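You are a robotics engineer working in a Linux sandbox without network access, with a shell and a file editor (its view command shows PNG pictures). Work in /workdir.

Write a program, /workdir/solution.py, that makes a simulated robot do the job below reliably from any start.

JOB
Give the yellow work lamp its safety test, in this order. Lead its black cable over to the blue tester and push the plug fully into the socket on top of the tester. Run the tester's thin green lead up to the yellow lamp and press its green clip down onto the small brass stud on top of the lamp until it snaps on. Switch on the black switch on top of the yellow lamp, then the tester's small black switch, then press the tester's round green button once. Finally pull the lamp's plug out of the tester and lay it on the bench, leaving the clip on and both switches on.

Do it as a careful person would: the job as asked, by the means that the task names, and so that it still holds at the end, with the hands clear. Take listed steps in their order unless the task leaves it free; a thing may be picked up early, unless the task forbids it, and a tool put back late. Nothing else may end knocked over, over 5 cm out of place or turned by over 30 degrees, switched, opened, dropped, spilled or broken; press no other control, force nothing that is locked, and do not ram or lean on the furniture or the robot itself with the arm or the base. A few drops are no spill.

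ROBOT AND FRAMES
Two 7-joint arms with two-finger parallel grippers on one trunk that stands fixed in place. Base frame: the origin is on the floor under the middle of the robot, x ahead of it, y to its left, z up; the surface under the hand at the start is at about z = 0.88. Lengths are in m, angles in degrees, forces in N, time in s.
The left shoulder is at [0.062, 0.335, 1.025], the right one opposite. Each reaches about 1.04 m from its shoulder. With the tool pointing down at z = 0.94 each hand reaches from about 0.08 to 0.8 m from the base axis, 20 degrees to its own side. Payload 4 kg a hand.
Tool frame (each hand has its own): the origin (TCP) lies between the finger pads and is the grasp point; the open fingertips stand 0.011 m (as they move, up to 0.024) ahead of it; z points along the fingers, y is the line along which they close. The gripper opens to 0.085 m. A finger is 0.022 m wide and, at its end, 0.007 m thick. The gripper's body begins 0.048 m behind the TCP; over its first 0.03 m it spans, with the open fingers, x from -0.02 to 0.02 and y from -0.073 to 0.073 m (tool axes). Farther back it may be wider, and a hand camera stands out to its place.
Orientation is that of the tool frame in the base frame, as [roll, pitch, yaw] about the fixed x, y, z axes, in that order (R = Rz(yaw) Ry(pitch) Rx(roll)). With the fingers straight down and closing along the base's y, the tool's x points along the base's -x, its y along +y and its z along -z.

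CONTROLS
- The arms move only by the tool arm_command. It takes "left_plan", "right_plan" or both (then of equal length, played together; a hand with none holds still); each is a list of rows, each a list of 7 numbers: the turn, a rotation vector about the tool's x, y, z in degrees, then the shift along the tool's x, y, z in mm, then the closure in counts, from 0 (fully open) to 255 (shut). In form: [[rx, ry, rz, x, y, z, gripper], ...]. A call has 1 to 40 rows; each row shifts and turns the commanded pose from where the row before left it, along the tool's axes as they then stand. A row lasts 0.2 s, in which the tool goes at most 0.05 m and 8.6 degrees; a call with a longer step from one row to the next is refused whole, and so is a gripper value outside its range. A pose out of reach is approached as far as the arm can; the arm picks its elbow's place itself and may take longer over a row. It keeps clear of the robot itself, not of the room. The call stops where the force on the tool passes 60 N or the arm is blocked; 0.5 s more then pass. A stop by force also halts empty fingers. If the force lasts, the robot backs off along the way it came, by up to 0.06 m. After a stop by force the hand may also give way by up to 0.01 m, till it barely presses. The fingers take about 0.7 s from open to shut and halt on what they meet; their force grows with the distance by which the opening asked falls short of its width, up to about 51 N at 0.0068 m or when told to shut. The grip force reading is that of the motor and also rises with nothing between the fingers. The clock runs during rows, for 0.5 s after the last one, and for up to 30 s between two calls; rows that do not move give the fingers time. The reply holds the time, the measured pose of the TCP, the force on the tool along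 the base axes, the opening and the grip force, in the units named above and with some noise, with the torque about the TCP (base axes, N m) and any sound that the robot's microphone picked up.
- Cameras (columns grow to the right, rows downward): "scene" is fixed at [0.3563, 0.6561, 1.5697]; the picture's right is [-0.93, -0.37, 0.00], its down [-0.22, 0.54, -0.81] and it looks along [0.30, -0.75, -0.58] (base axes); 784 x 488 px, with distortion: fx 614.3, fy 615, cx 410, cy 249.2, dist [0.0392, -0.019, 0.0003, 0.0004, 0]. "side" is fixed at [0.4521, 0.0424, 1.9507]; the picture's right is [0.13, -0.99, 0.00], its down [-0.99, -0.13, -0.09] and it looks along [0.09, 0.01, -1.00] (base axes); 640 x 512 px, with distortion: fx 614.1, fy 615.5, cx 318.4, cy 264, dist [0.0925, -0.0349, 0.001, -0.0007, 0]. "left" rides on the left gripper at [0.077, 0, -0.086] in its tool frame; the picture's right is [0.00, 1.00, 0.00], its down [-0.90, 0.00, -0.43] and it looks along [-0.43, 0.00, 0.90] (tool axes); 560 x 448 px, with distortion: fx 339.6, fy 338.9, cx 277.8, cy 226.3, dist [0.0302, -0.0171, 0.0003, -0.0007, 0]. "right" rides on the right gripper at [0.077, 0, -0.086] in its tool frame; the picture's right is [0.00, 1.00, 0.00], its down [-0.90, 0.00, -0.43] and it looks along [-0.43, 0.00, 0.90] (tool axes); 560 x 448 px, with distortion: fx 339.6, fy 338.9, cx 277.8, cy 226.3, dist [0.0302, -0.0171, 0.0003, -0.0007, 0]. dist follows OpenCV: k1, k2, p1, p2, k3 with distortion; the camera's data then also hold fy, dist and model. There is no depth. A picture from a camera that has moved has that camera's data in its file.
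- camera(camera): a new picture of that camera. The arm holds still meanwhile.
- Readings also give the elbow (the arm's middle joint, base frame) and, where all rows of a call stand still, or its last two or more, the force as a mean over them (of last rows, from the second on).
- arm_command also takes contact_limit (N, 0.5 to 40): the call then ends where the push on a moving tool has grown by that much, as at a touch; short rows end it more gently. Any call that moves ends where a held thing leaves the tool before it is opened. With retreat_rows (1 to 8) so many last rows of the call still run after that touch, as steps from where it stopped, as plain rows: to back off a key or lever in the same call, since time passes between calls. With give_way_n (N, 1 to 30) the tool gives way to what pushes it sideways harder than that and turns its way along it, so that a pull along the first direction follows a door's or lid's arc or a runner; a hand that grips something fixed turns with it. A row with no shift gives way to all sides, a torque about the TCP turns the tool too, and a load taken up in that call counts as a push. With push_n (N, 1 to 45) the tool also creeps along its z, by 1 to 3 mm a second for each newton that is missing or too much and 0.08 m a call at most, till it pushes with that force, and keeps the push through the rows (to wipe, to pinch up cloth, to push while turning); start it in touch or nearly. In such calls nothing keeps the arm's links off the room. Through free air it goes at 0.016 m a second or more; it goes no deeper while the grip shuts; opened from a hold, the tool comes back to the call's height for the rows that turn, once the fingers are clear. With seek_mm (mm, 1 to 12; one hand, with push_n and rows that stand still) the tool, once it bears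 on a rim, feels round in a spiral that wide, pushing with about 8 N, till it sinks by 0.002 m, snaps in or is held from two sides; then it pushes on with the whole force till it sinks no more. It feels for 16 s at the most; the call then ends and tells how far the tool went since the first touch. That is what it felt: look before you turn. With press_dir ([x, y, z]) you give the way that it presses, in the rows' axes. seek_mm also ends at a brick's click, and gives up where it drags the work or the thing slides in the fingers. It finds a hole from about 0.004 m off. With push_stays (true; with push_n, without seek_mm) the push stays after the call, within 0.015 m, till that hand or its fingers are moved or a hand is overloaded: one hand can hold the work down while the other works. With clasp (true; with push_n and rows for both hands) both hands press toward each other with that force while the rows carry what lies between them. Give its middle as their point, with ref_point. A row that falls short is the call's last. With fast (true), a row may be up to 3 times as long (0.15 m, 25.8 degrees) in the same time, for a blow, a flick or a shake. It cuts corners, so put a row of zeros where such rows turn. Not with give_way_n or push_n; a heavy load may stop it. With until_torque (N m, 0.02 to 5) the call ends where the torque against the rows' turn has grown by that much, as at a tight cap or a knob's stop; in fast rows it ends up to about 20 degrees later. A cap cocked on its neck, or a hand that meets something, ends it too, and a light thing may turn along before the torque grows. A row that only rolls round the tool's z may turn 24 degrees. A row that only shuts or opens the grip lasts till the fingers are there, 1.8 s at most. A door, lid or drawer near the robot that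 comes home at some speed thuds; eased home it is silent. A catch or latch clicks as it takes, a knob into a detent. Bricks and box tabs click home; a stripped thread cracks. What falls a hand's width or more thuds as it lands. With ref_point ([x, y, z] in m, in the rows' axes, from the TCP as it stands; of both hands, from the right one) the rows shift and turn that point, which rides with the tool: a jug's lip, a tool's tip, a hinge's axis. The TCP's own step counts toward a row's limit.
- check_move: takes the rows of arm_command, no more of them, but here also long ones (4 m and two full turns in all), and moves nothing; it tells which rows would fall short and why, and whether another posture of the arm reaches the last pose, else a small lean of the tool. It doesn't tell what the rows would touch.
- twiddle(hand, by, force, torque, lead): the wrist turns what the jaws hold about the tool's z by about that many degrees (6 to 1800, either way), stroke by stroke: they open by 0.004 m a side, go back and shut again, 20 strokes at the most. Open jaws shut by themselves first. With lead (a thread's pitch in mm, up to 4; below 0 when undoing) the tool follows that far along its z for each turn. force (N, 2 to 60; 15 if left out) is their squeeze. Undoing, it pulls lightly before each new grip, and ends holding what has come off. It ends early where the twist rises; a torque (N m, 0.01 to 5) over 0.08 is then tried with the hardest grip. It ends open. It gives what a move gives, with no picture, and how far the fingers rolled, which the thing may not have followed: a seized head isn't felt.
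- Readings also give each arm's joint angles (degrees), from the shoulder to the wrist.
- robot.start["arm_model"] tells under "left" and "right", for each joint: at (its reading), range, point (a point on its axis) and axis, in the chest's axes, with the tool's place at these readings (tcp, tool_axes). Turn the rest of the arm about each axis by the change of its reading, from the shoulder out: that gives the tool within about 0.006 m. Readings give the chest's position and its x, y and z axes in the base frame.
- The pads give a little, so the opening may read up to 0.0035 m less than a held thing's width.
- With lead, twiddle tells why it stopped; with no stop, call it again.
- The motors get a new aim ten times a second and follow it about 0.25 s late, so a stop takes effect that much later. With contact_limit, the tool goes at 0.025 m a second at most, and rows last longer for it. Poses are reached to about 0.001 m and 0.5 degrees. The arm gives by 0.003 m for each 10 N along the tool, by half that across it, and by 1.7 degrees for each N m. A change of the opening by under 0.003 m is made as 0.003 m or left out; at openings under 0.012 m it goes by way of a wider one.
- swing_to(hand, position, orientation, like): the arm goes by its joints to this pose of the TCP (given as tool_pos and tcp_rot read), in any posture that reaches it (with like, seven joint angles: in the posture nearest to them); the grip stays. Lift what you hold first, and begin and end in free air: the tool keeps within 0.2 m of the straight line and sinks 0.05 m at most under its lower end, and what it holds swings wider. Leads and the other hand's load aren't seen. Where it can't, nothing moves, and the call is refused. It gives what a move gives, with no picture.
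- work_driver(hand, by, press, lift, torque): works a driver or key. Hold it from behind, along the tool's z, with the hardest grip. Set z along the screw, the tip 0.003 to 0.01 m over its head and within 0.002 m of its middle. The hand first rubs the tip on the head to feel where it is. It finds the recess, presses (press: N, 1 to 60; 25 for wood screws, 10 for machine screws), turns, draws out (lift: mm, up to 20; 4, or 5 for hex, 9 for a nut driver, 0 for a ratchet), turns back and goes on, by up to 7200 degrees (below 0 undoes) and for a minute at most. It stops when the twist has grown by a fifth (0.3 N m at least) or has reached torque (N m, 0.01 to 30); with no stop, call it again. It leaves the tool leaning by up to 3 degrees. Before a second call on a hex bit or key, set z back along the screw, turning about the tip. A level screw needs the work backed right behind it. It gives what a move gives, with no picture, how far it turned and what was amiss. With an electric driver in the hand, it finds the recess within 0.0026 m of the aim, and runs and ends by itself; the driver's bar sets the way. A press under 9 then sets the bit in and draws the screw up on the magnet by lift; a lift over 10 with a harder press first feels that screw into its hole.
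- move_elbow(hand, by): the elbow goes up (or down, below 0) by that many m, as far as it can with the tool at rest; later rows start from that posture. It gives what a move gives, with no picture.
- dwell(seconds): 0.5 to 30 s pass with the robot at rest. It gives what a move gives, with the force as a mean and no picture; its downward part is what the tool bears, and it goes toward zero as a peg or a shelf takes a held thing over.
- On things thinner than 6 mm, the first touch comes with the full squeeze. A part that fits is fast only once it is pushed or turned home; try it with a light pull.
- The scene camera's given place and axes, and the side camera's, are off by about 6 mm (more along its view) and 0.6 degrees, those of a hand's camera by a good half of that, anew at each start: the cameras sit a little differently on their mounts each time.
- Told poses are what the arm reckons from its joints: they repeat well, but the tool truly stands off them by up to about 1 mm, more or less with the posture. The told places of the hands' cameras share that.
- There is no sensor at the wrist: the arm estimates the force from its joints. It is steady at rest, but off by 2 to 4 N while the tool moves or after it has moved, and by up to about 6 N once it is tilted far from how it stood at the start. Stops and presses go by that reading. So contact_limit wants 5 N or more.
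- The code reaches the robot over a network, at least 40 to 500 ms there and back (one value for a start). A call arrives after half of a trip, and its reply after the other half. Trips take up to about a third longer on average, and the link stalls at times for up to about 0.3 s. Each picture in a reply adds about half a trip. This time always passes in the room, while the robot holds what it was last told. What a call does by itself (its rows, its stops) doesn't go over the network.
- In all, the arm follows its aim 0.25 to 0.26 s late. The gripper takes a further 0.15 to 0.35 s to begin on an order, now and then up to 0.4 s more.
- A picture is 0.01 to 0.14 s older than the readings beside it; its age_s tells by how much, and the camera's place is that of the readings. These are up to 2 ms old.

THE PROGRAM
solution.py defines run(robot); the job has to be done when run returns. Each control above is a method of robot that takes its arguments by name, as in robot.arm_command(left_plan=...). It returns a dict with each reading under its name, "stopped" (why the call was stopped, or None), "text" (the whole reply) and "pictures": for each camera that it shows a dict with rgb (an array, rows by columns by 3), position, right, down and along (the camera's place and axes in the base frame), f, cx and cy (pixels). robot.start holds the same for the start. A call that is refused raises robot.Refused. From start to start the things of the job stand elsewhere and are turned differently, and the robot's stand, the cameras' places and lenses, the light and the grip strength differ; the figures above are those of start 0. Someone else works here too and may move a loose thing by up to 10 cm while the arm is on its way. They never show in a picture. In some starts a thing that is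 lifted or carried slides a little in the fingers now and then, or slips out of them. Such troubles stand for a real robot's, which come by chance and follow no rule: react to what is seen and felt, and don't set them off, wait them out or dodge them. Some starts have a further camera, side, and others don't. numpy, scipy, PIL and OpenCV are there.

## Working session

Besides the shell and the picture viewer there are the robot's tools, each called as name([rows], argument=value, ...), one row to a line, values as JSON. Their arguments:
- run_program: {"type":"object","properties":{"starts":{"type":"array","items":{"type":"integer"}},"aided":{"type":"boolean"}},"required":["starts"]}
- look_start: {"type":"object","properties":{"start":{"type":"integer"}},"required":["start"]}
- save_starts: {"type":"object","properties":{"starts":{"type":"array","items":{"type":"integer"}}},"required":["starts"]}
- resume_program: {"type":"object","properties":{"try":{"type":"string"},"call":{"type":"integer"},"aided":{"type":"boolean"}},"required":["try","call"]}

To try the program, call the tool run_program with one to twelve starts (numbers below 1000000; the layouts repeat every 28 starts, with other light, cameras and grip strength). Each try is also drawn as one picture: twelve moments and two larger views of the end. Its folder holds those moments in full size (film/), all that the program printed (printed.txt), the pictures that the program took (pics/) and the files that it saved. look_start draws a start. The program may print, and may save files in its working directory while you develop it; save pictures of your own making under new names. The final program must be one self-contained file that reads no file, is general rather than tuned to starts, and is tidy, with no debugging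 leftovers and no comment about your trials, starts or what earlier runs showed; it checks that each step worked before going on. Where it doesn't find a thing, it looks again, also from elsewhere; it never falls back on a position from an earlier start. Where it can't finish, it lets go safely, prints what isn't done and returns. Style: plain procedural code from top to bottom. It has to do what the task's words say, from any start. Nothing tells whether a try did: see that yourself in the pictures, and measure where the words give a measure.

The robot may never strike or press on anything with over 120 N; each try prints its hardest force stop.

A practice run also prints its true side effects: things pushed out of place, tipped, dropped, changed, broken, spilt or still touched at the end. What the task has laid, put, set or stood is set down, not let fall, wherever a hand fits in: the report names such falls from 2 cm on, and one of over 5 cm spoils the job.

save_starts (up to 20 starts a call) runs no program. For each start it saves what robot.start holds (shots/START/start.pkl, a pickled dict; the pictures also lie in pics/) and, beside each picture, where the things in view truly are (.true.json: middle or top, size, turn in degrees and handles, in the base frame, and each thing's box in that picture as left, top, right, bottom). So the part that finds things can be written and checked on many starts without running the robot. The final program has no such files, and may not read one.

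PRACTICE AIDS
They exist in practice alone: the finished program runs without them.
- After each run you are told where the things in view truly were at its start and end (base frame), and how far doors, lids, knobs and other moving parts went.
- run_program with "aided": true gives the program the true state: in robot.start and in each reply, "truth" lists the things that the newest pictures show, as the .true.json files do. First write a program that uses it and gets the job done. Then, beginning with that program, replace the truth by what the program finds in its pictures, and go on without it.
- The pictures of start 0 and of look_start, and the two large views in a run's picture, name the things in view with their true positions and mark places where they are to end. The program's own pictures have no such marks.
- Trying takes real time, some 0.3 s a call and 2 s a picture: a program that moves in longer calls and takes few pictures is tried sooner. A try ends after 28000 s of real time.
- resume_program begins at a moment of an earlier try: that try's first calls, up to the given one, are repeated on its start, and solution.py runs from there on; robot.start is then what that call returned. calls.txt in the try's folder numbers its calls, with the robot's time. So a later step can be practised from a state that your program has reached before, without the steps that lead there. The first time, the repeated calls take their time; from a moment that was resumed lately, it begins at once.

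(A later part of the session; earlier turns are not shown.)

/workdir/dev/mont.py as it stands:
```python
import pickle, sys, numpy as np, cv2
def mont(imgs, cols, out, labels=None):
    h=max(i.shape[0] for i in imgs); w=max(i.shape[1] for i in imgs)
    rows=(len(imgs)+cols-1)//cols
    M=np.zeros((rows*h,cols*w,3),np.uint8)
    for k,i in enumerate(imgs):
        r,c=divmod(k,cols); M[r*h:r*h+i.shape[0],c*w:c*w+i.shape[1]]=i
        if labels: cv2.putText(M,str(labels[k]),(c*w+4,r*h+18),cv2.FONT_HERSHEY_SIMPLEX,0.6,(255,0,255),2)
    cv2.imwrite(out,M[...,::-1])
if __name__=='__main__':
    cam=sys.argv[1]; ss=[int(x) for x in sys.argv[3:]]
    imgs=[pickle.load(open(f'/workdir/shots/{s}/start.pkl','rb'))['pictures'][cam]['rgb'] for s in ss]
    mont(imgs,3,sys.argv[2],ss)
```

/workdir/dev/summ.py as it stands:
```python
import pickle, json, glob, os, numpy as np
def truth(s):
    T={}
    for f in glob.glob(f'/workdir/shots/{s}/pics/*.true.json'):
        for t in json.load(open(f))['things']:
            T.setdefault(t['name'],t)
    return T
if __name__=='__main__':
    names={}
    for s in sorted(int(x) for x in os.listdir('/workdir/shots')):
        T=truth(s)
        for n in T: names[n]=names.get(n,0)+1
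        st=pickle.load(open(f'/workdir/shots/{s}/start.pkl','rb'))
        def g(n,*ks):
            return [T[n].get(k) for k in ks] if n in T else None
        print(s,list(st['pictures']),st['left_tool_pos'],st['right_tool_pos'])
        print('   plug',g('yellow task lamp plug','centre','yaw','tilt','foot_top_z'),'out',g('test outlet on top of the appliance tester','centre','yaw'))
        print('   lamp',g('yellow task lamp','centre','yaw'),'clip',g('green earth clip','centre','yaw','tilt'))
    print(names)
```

View /tmp/v/a.png

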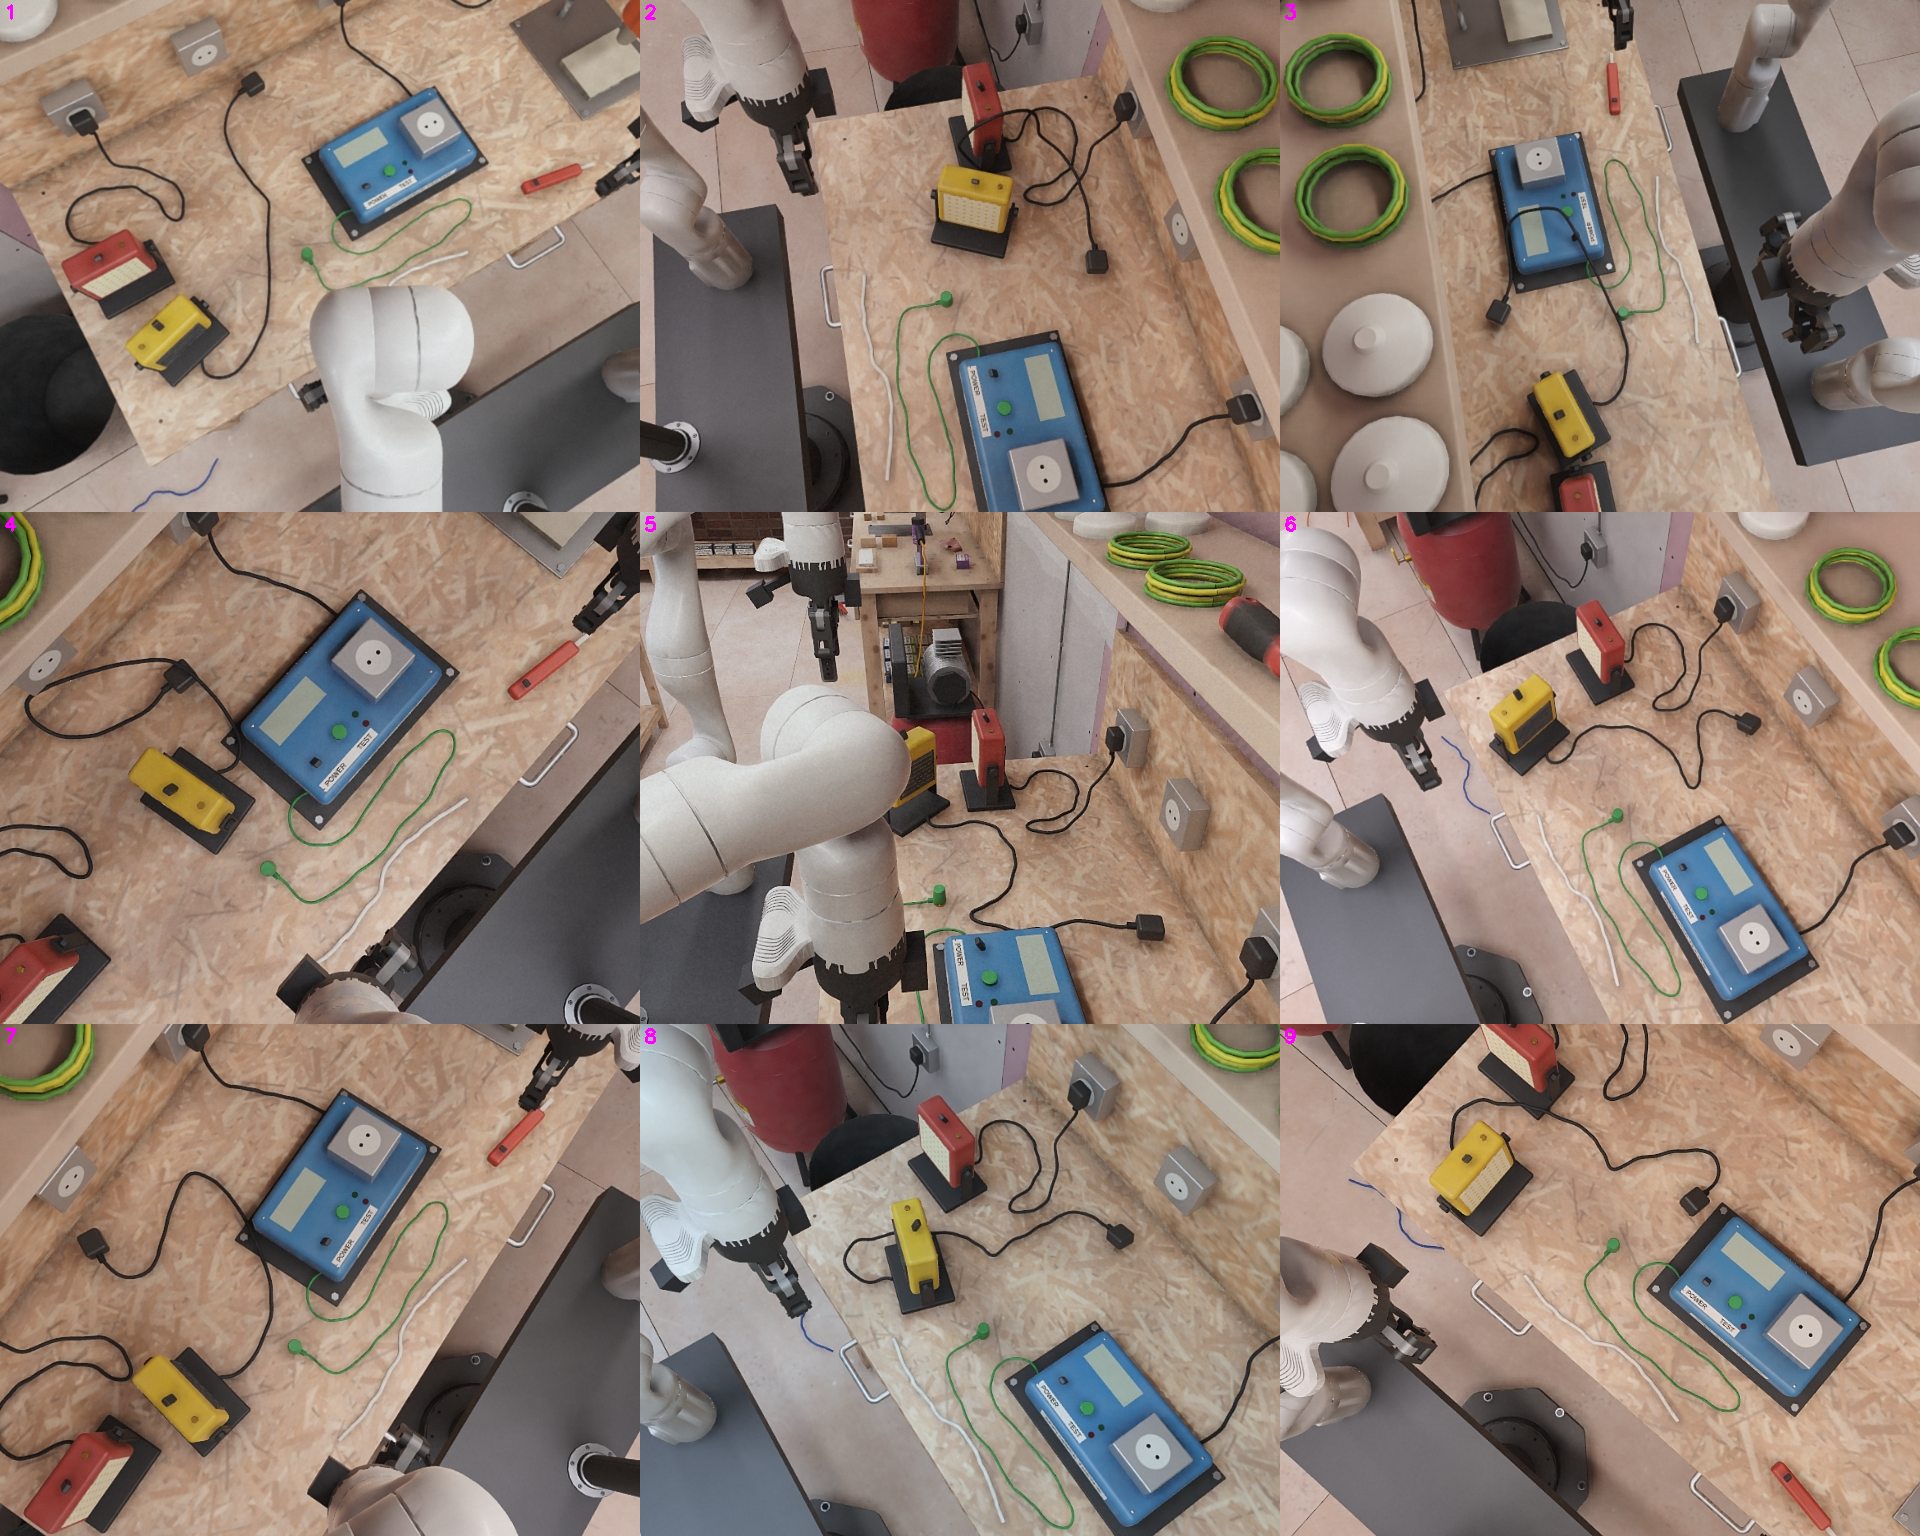

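View /tmp/v/b.png

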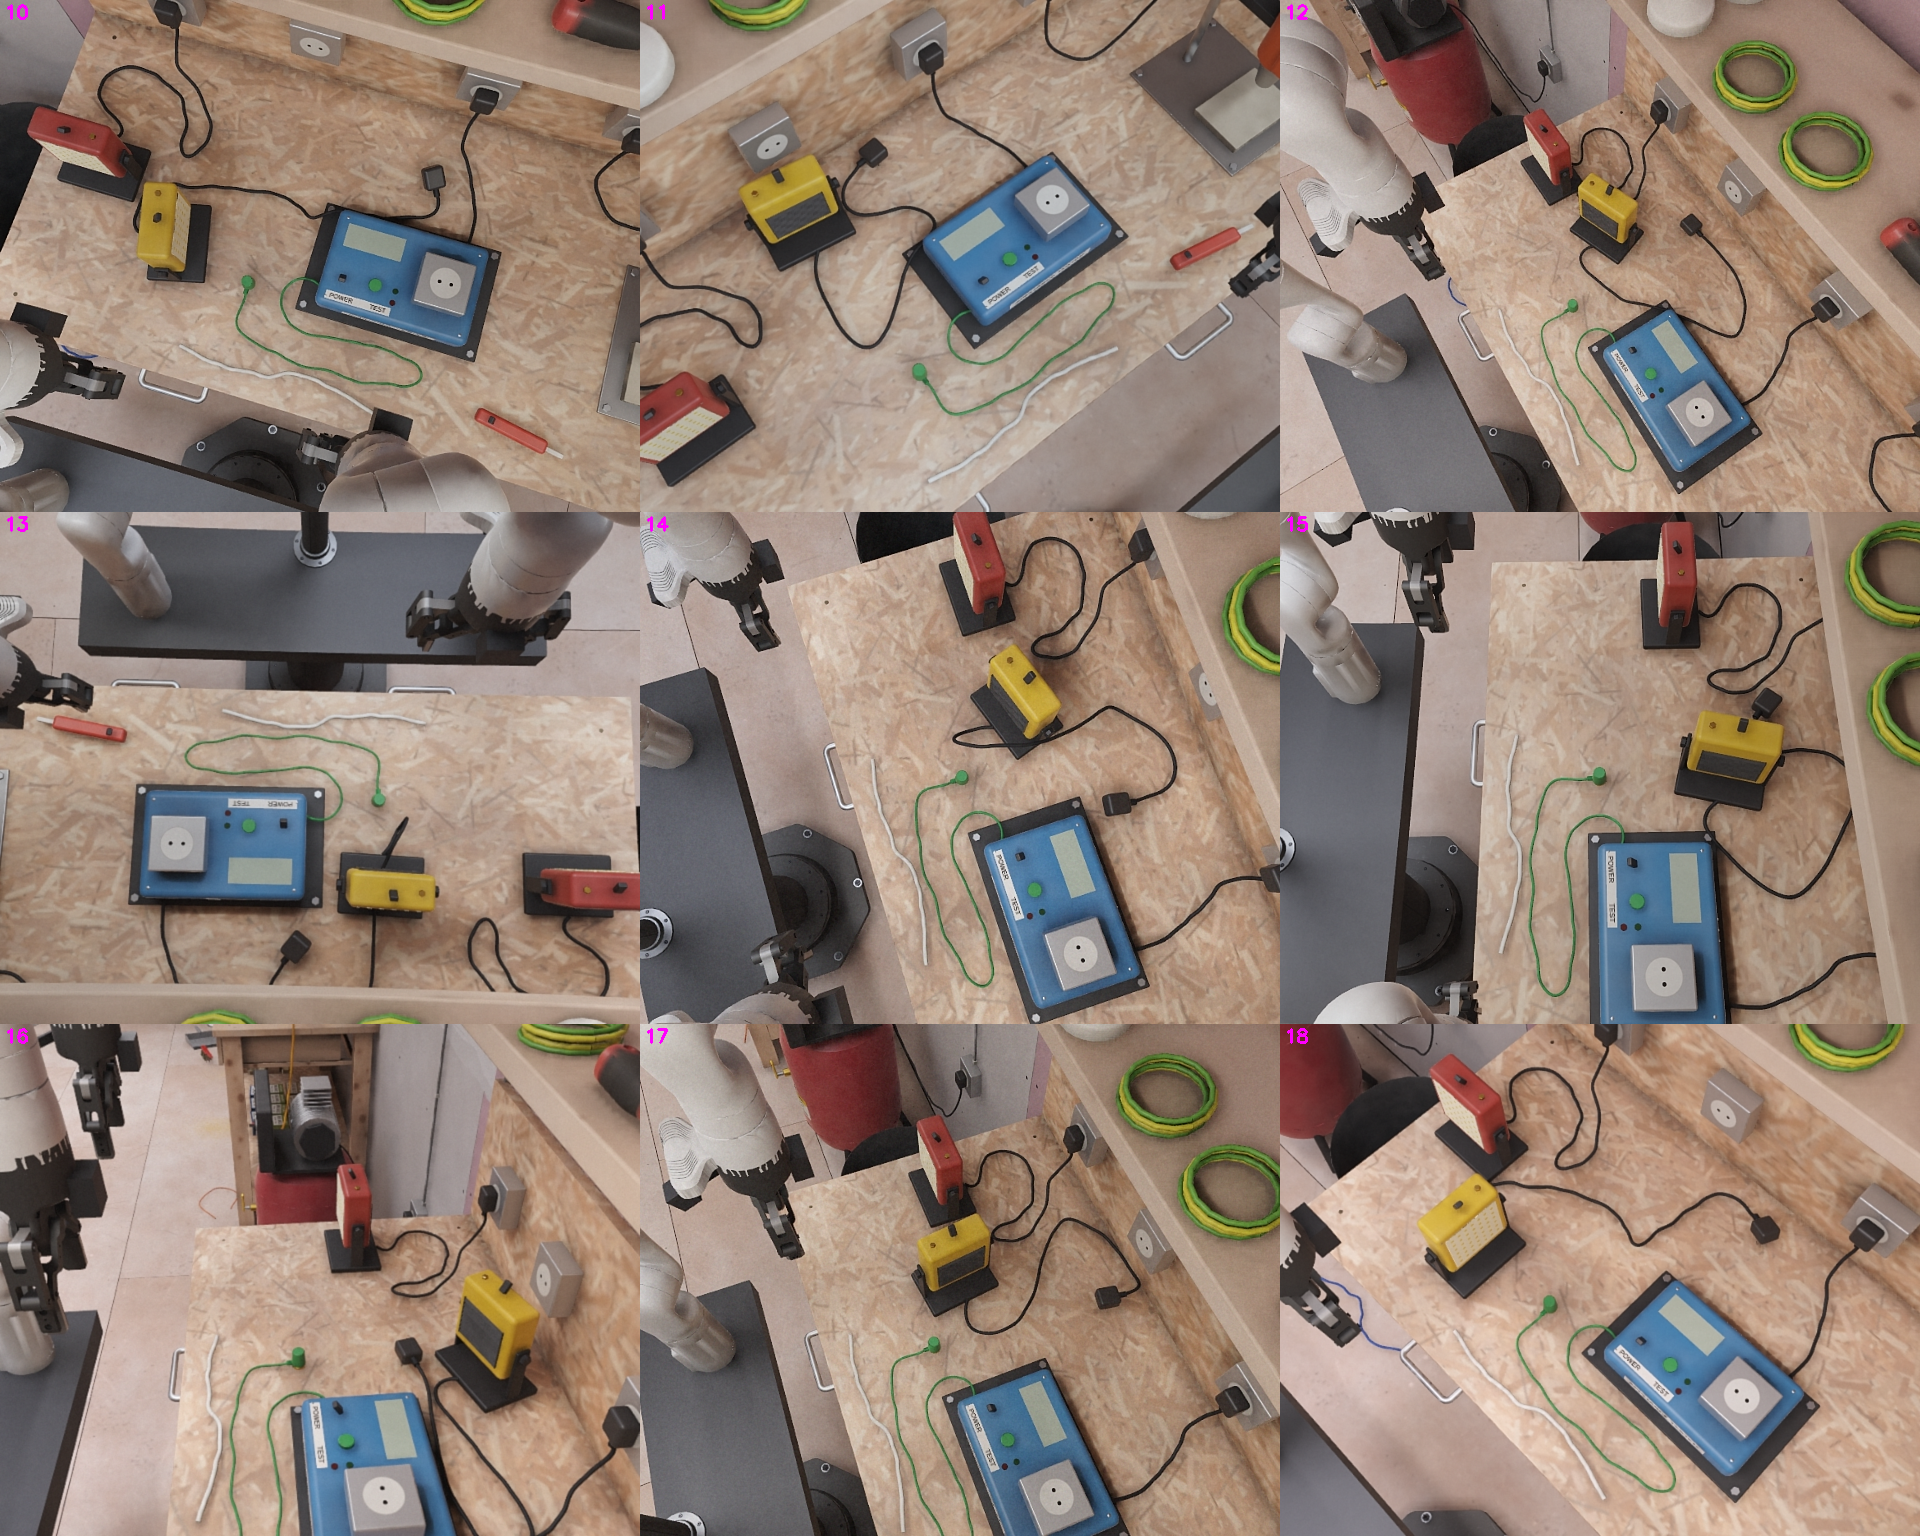

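View /tmp/v/c.png

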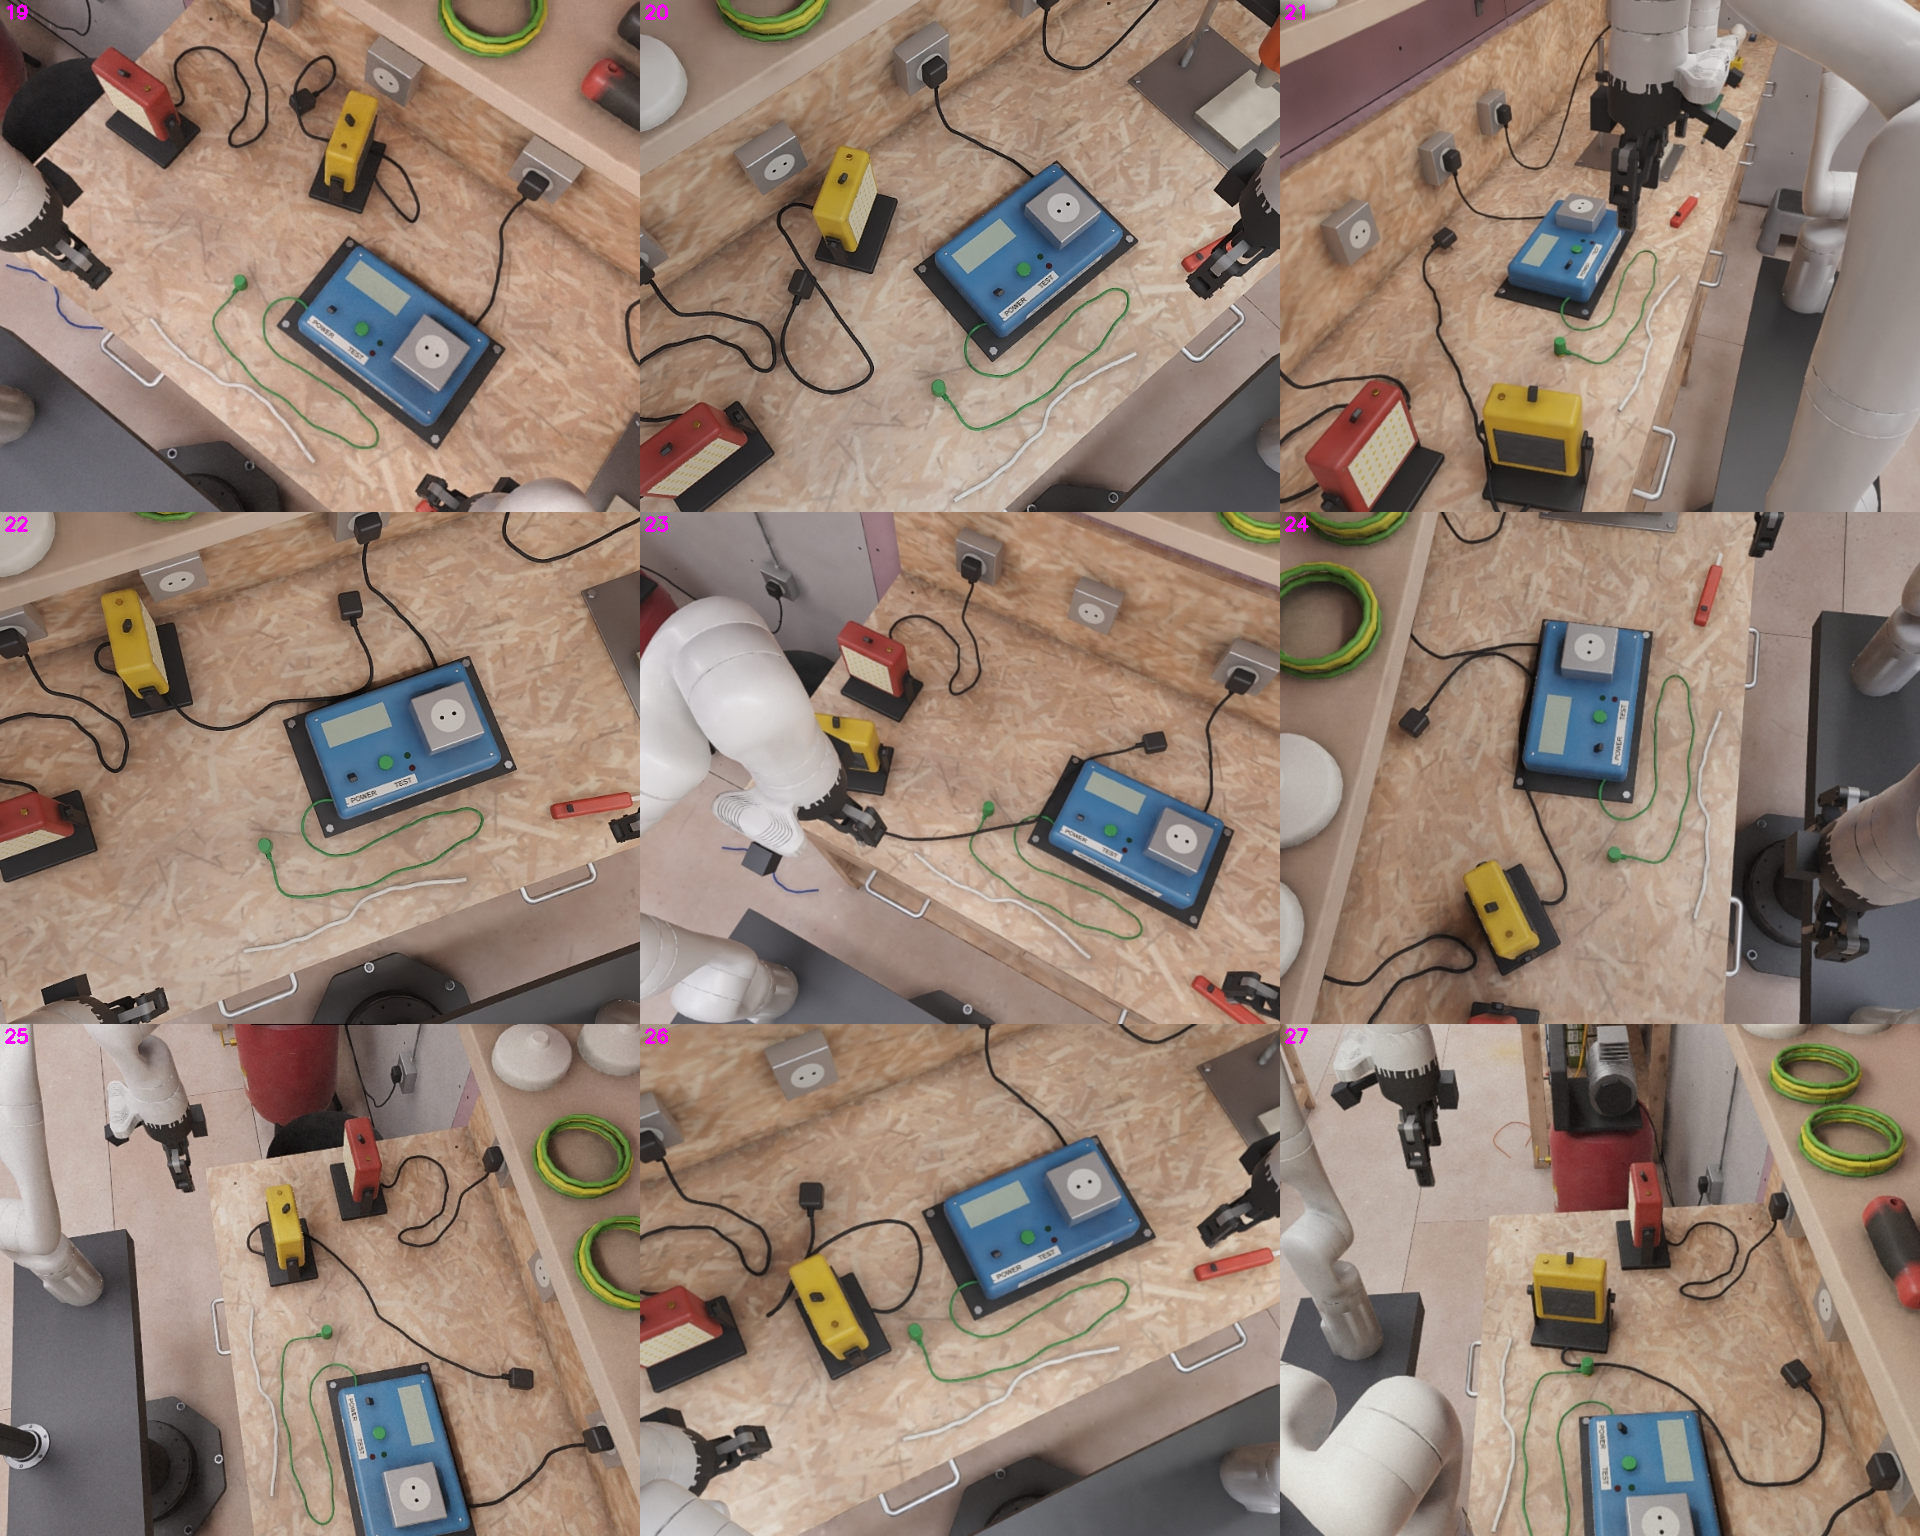

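```bash
cd /workdir; python3 dev/mont.py scene /tmp/v/a.png 1 2 3 6 9 11 13 20 24; python3 - <<'E'
import pickle,sys,json
sys.path.insert(0,'dev')
from summ import truth
for s in range(28):
    st=pickle.load(open(f'shots/{s}/start.pkl','rb'))
    T=truth(s)
    sw=T['yellow task lamp switch']; l=T['yellow task lamp']
    print(s,'scene',st['pictures']['scene']['position'],'side',st['pictures']['side']['position'], 'lamp',l['centre'],l['yaw'],'sw',sw['centre'],sw['axis'],sw['pivot'],sw['now'])
for s in range(40):
    T=truth(s)
    for n in ['ceiling rose','hank of earth sleeving','red task lamp','yellow task lamp lead','red task lamp lead']:
        if n in T and (s<28): print(s,T[n])
E
```

```text
0 scene [0.3563 0.6561 1.5697] side [0.4521 0.0424 1.9507] lamp [0.613, 0.248, 0.967] 11.0 sw [0.614, 0.243, 1.06] [-0.98, -0.18, 0.0] [0.613, 0.248, 1.051] -0.0
1 scene [ 0.3344 -0.49    1.8033] side [0.3108 0.2569 1.9812] lamp [0.545, 0.397, 0.967] 105.0 sw [0.55, 0.398, 1.06] [0.25, -0.97, 0.0] [0.545, 0.397, 1.051] -0.0
2 scene [0.4838 0.5573 1.7063] side [ 0.4127 -0.2256  1.896 ] lamp [0.548, 0.254, 0.967] -26.0 sw [0.546, 0.25, 1.06] [-0.9, 0.43, 0.0] [0.548, 0.254, 1.051] -0.0
3 scene [ 0.5872 -0.5336  1.7478] side [0.5517 0.3199 1.9013] lamp [0.598, 0.276, 0.967] 106.0 sw [0.603, 0.277, 1.06] [0.28, -0.96, 0.0] [0.598, 0.276, 1.051] -0.0
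4 scene [ 0.5346 -0.6019  1.708 ] side [0.4108 0.121  1.9041] lamp [0.614, 0.165, 0.967] -173.0 sw [0.613, 0.17, 1.06] [0.99, 0.12, 0.0] [0.614, 0.165, 1.051] -0.0
5 scene [0.1951 1.0221 1.8611] side [ 0.4118 -0.6928  1.6581] lamp [0.434, 0.33, 0.967] -139.0 sw [0.431, 0.334, 1.06] [0.75, 0.66, 0.0] [0.434, 0.33, 1.051] -0.0
6 scene [0.1882 0.588  1.7696] side [ 0.3557 -0.1824  1.9994] lamp [0.494, 0.356, 0.967] -163.0 sw [0.493, 0.361, 1.06] [0.95, 0.3, 0.0] [0.494, 0.356, 1.051] -0.0
7 scene [0.5408 0.6971 1.595 ] side [0.3769 0.1879 1.9286] lamp [0.55, 0.272, 0.967] 169.0 sw [0.551, 0.277, 1.06] [0.98, -0.19, 0.0] [0.55, 0.272, 1.051] -0.0
8 scene [0.1964 0.6383 1.5717] side [ 0.3174 -0.1776  1.9213] lamp [0.539, 0.28, 0.967] 72.0 sw [0.544, 0.278, 1.06] [-0.31, -0.95, 0.0] [0.539, 0.28, 1.051] -0.0
9 scene [0.4969 0.6918 1.6404] side [0.4142 0.0179 1.9587] lamp [0.503, 0.35, 0.967] 1.0 sw [0.503, 0.345, 1.06] [-1.0, -0.03, 0.0] [0.503, 0.35, 1.051] -0.0
10 scene [0.4144 0.507  1.8099] side [ 0.4018 -0.0934  1.9602] lamp [0.555, 0.208, 0.967] 13.0 sw [0.556, 0.203, 1.06] [-0.97, -0.23, 0.0] [0.555, 0.208, 1.051] -0.0
11 scene [ 0.3735 -0.4747  1.814 ] side [0.3532 0.1482 1.9425] lamp [0.882, 0.081, 0.967] 83.0 sw [0.887, 0.08, 1.06] [-0.12, -0.99, 0.0] [0.882, 0.081, 1.051] -0.0
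12 scene [0.3042 0.5616 1.7186] side [ 0.3372 -0.1448  1.9222] lamp [0.628, 0.284, 0.967] 110.0 sw [0.632, 0.286, 1.06] [0.35, -0.94, 0.0] [0.628, 0.284, 1.051] -0.0
13 scene [ 0.5448 -0.6965  1.5846] side [0.5609 0.0226 1.9017] lamp [0.61, 0.126, 0.967] 88.0 sw [0.615, 0.126, 1.06] [-0.04, -1.0, 0.0] [0.61, 0.126, 1.051] -0.0
14 scene [ 0.7072 -0.9106  1.7568] side [ 0.5167 -0.0829  1.9174] lamp [0.696, 0.152, 0.967] 108.0 sw [0.701, 0.154, 1.06] [0.31, -0.95, 0.0] [0.696, 0.152, 1.051] -0.0
15 scene [0.4657 0.5563 1.7068] side [ 0.5148 -0.3266  1.9358] lamp [0.718, 0.075, 0.967] 167.0 sw [0.719, 0.08, 1.06] [0.97, -0.23, 0.0] [0.718, 0.075, 1.051] -0.0
16 scene [0.2717 0.5051 1.6552] side [ 0.5307 -0.6422  1.6554] lamp [0.867, 0.073, 0.967] 110.0 sw [0.872, 0.075, 1.06] [0.34, -0.94, 0.0] [0.867, 0.073, 1.051] -0.0
17 scene [0.3713 0.5668 1.6935] side [ 0.3772 -0.251   1.9089] lamp [0.553, 0.233, 0.967] -173.0 sw [0.552, 0.238, 1.06] [0.99, 0.13, 0.0] [0.553, 0.233, 1.051] -0.0
18 scene [0.1717 0.5158 1.6683] side [ 0.3624 -0.196   1.9401] lamp [0.55, 0.278, 0.967] 0.0 sw [0.55, 0.273, 1.06] [-1.0, 0.0, 0.0] [0.55, 0.278, 1.051] -0.0
19 scene [0.3896 0.502  1.8053] side [ 0.3066 -0.1632  1.9649] lamp [0.746, 0.103, 0.967] -162.0 sw [0.744, 0.108, 1.06] [0.95, 0.31, 0.0] [0.746, 0.103, 1.051] -0.0
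20 scene [0.5449 0.6671 1.6425] side [0.3038 0.1681 1.8889] lamp [0.765, 0.007, 0.967] -55.0 sw [0.761, 0.004, 1.06] [-0.57, 0.82, 0.0] [0.765, 0.007, 1.051] -0.0
21 scene [ 0.5323 -0.7073  1.6278] side [0.1874 0.7034 1.6272] lamp [0.409, 0.338, 0.967] 9.0 sw [0.41, 0.333, 1.06] [-0.99, -0.16, 0.0] [0.409, 0.338, 1.051] -0.0
22 scene [ 0.3942 -1.0149  1.7403] side [0.4094 0.0847 1.9562] lamp [0.846, 0.197, 0.967] -6.0 sw [0.846, 0.192, 1.06] [-1.0, 0.1, 0.0] [0.846, 0.197, 1.051] -0.0
23 scene [0.5243 0.5841 1.8429] side [ 0.1858 -0.0091  1.9375] lamp [0.477, 0.39, 0.967] 109.0 sw [0.482, 0.392, 1.06] [0.33, -0.94, 0.0] [0.477, 0.39, 1.051] -0.0
24 scene [ 0.3373 -0.4167  1.8187] side [0.5175 0.315  1.9068] lamp [0.664, 0.236, 0.967] 126.0 sw [0.668, 0.239, 1.06] [0.58, -0.81, 0.0] [0.664, 0.236, 1.051] -0.0
25 scene [0.323  0.5737 1.7222] side [ 0.4918 -0.2663  1.9507] lamp [0.526, 0.259, 0.967] 91.0 sw [0.531, 0.259, 1.06] [0.01, -1.0, 0.0] [0.526, 0.259, 1.051] -0.0
26 scene [ 0.5597 -0.9382  1.7977] side [0.2521 0.1025 1.8873] lamp [0.529, 0.165, 0.967] -178.0 sw [0.529, 0.17, 1.06] [1.0, 0.04, 0.0] [0.529, 0.165, 1.051] -0.0
27 scene [0.4364 0.4802 1.8396] side [ 0.4982 -0.5573  1.8295] lamp [0.498, 0.218, 0.967] 169.0 sw [0.499, 0.223, 1.06] [0.98, -0.2, 0.0] [0.498, 0.218, 1.051] -0.0
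2 {'name': 'ceiling rose', 'centre': [0.71, 0.21, 1.467], 'size': [0.082, 0.082, 0.034], 'yaw': -88.0, 'tilt': 0, 'foot_top_z': [1.45, 1.484], 'box': [487, -5, 561, 14]}
3 {'name': 'ceiling rose', 'centre': [0.71, 0.21, 1.467], 'size': [0.082, 0.082, 0.034], 'yaw': -88.0, 'tilt': 0, 'foot_top_z': [1.45, 1.484], 'box': [42, 293, 153, 398]}
4 {'name': 'hank of earth sleeving', 'centre': [0.717, 0.125, 1.461], 'size': [0.084, 0.084, 0.022], 'yaw': -90.0, 'tilt': 0, 'foot_top_z': [1.45, 1.472], 'box': [-18, -6, 47, 123]}
5 {'name': 'ceiling rose', 'centre': [0.71, 0.16, 1.467], 'size': [0.082, 0.082, 0.034], 'yaw': -88.0, 'tilt': 0, 'foot_top_z': [1.45, 1.484], 'box': [433, -3, 498, 28]}
7 {'name': 'ceiling rose', 'centre': [0.71, 0.21, 1.467], 'size': [0.082, 0.082, 0.034], 'yaw': -88.0, 'tilt': 0, 'foot_top_z': [1.45, 1.484], 'box': [-16, 150, -14, 173]}
11 {'name': 'red task lamp', 'centre': [0.7, 0.38, 0.967], 'size': [0.154, 0.1, 0.174], 'yaw': -90.0, 'tilt': 0, 'foot_top_z': [0.88, 1.054], 'box': [-18, 371, 117, 488]}
13 {'name': 'ceiling rose', 'centre': [0.71, 0.21, 1.467], 'size': [0.082, 0.082, 0.034], 'yaw': -88.0, 'tilt': 0, 'foot_top_z': [1.45, 1.484], 'box': [534, 505, 640, 536]}
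13 {'name': 'hank of earth sleeving', 'centre': [0.717, 0.075, 1.461], 'size': [0.084, 0.084, 0.022], 'yaw': -90.0, 'tilt': 0, 'foot_top_z': [1.45, 1.472], 'box': [337, 501, 443, 532]}
14 {'name': 'red task lamp', 'centre': [0.7, 0.38, 0.967], 'size': [0.154, 0.1, 0.174], 'yaw': -90.0, 'tilt': 0, 'foot_top_z': [0.88, 1.054], 'box': [298, -2, 376, 125]}
17 {'name': 'ceiling rose', 'centre': [0.71, 0.21, 1.467], 'size': [0.082, 0.082, 0.034], 'yaw': -88.0, 'tilt': 0, 'foot_top_z': [1.45, 1.484], 'box': [419, -4, 493, 18]}
19 {'name': 'ceiling rose', 'centre': [0.71, 0.21, 1.467], 'size': [0.082, 0.082, 0.034], 'yaw': -88.0, 'tilt': 0, 'foot_top_z': [1.45, 1.484]}
20 {'name': 'red task lamp', 'centre': [0.6, 0.38, 0.967], 'size': [0.154, 0.1, 0.174], 'yaw': -90.0, 'tilt': 0, 'foot_top_z': [0.88, 1.054], 'box': [-19, 401, 136, 523]}
20 {'name': 'yellow task lamp lead', 'centre': [0.695, 0.136, 0.92], 'corners': [[0.551, 0.133, 0.907], [0.834, 0.038, 0.888], [0.849, 0.08, 0.926], [0.599, 0.217, 0.883]], 'top_z': 0.974, 'box': [136, 202, 234, 395]}
20 {'name': 'red task lamp lead', 'centre': [0.747, 0.319, 0.899], 'corners': [[0.65, 0.38, 0.892], [0.697, 0.221, 0.886], [0.833, 0.297, 0.997], [0.752, 0.438, 0.883]], 'top_z': 1.01, 'box': [-17, 279, 137, 423]}
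21 {'name': 'ceiling rose', 'centre': [0.71, 0.21, 1.467], 'size': [0.082, 0.082, 0.034], 'yaw': -88.0, 'tilt': 0, 'foot_top_z': [1.45, 1.484], 'box': [-19, -6, 58, 18]}
22 {'name': 'red task lamp', 'centre': [0.65, 0.43, 0.967], 'size': [0.154, 0.1, 0.174], 'yaw': -90.0, 'tilt': 0, 'foot_top_z': [0.88, 1.054], 'box': [-16, 277, 98, 371]}
25 {'name': 'red task lamp', 'centre': [0.7, 0.38, 0.967], 'size': [0.154, 0.1, 0.174], 'yaw': -90.0, 'tilt': 0, 'foot_top_z': [0.88, 1.054], 'box': [330, 92, 388, 197]}
25 {'name': 'yellow task lamp lead', 'centre': [0.647, 0.146, 0.894], 'corners': [[0.447, 0.284, 0.895], [0.871, -0.079, 0.913], [0.871, -0.079, 0.913], [0.492, 0.317, 0.918]], 'top_z': 0.918, 'box': [246, 197, 502, 355]}
26 {'name': 'red task lamp', 'centre': [0.6, 0.38, 0.967], 'size': [0.154, 0.1, 0.174], 'yaw': -90.0, 'tilt': 0, 'foot_top_z': [0.88, 1.054], 'box': [-16, 262, 107, 370]}
26 {'name': 'yellow task lamp lead', 'centre': [0.597, 0.133, 0.936], 'corners': [[0.519, 0.076, 0.885], [0.592, 0.01, 0.946], [0.707, 0.141, 0.912], [0.577, 0.255, 0.929]], 'top_z': 0.994, 'box': [125, 191, 282, 294]}
```

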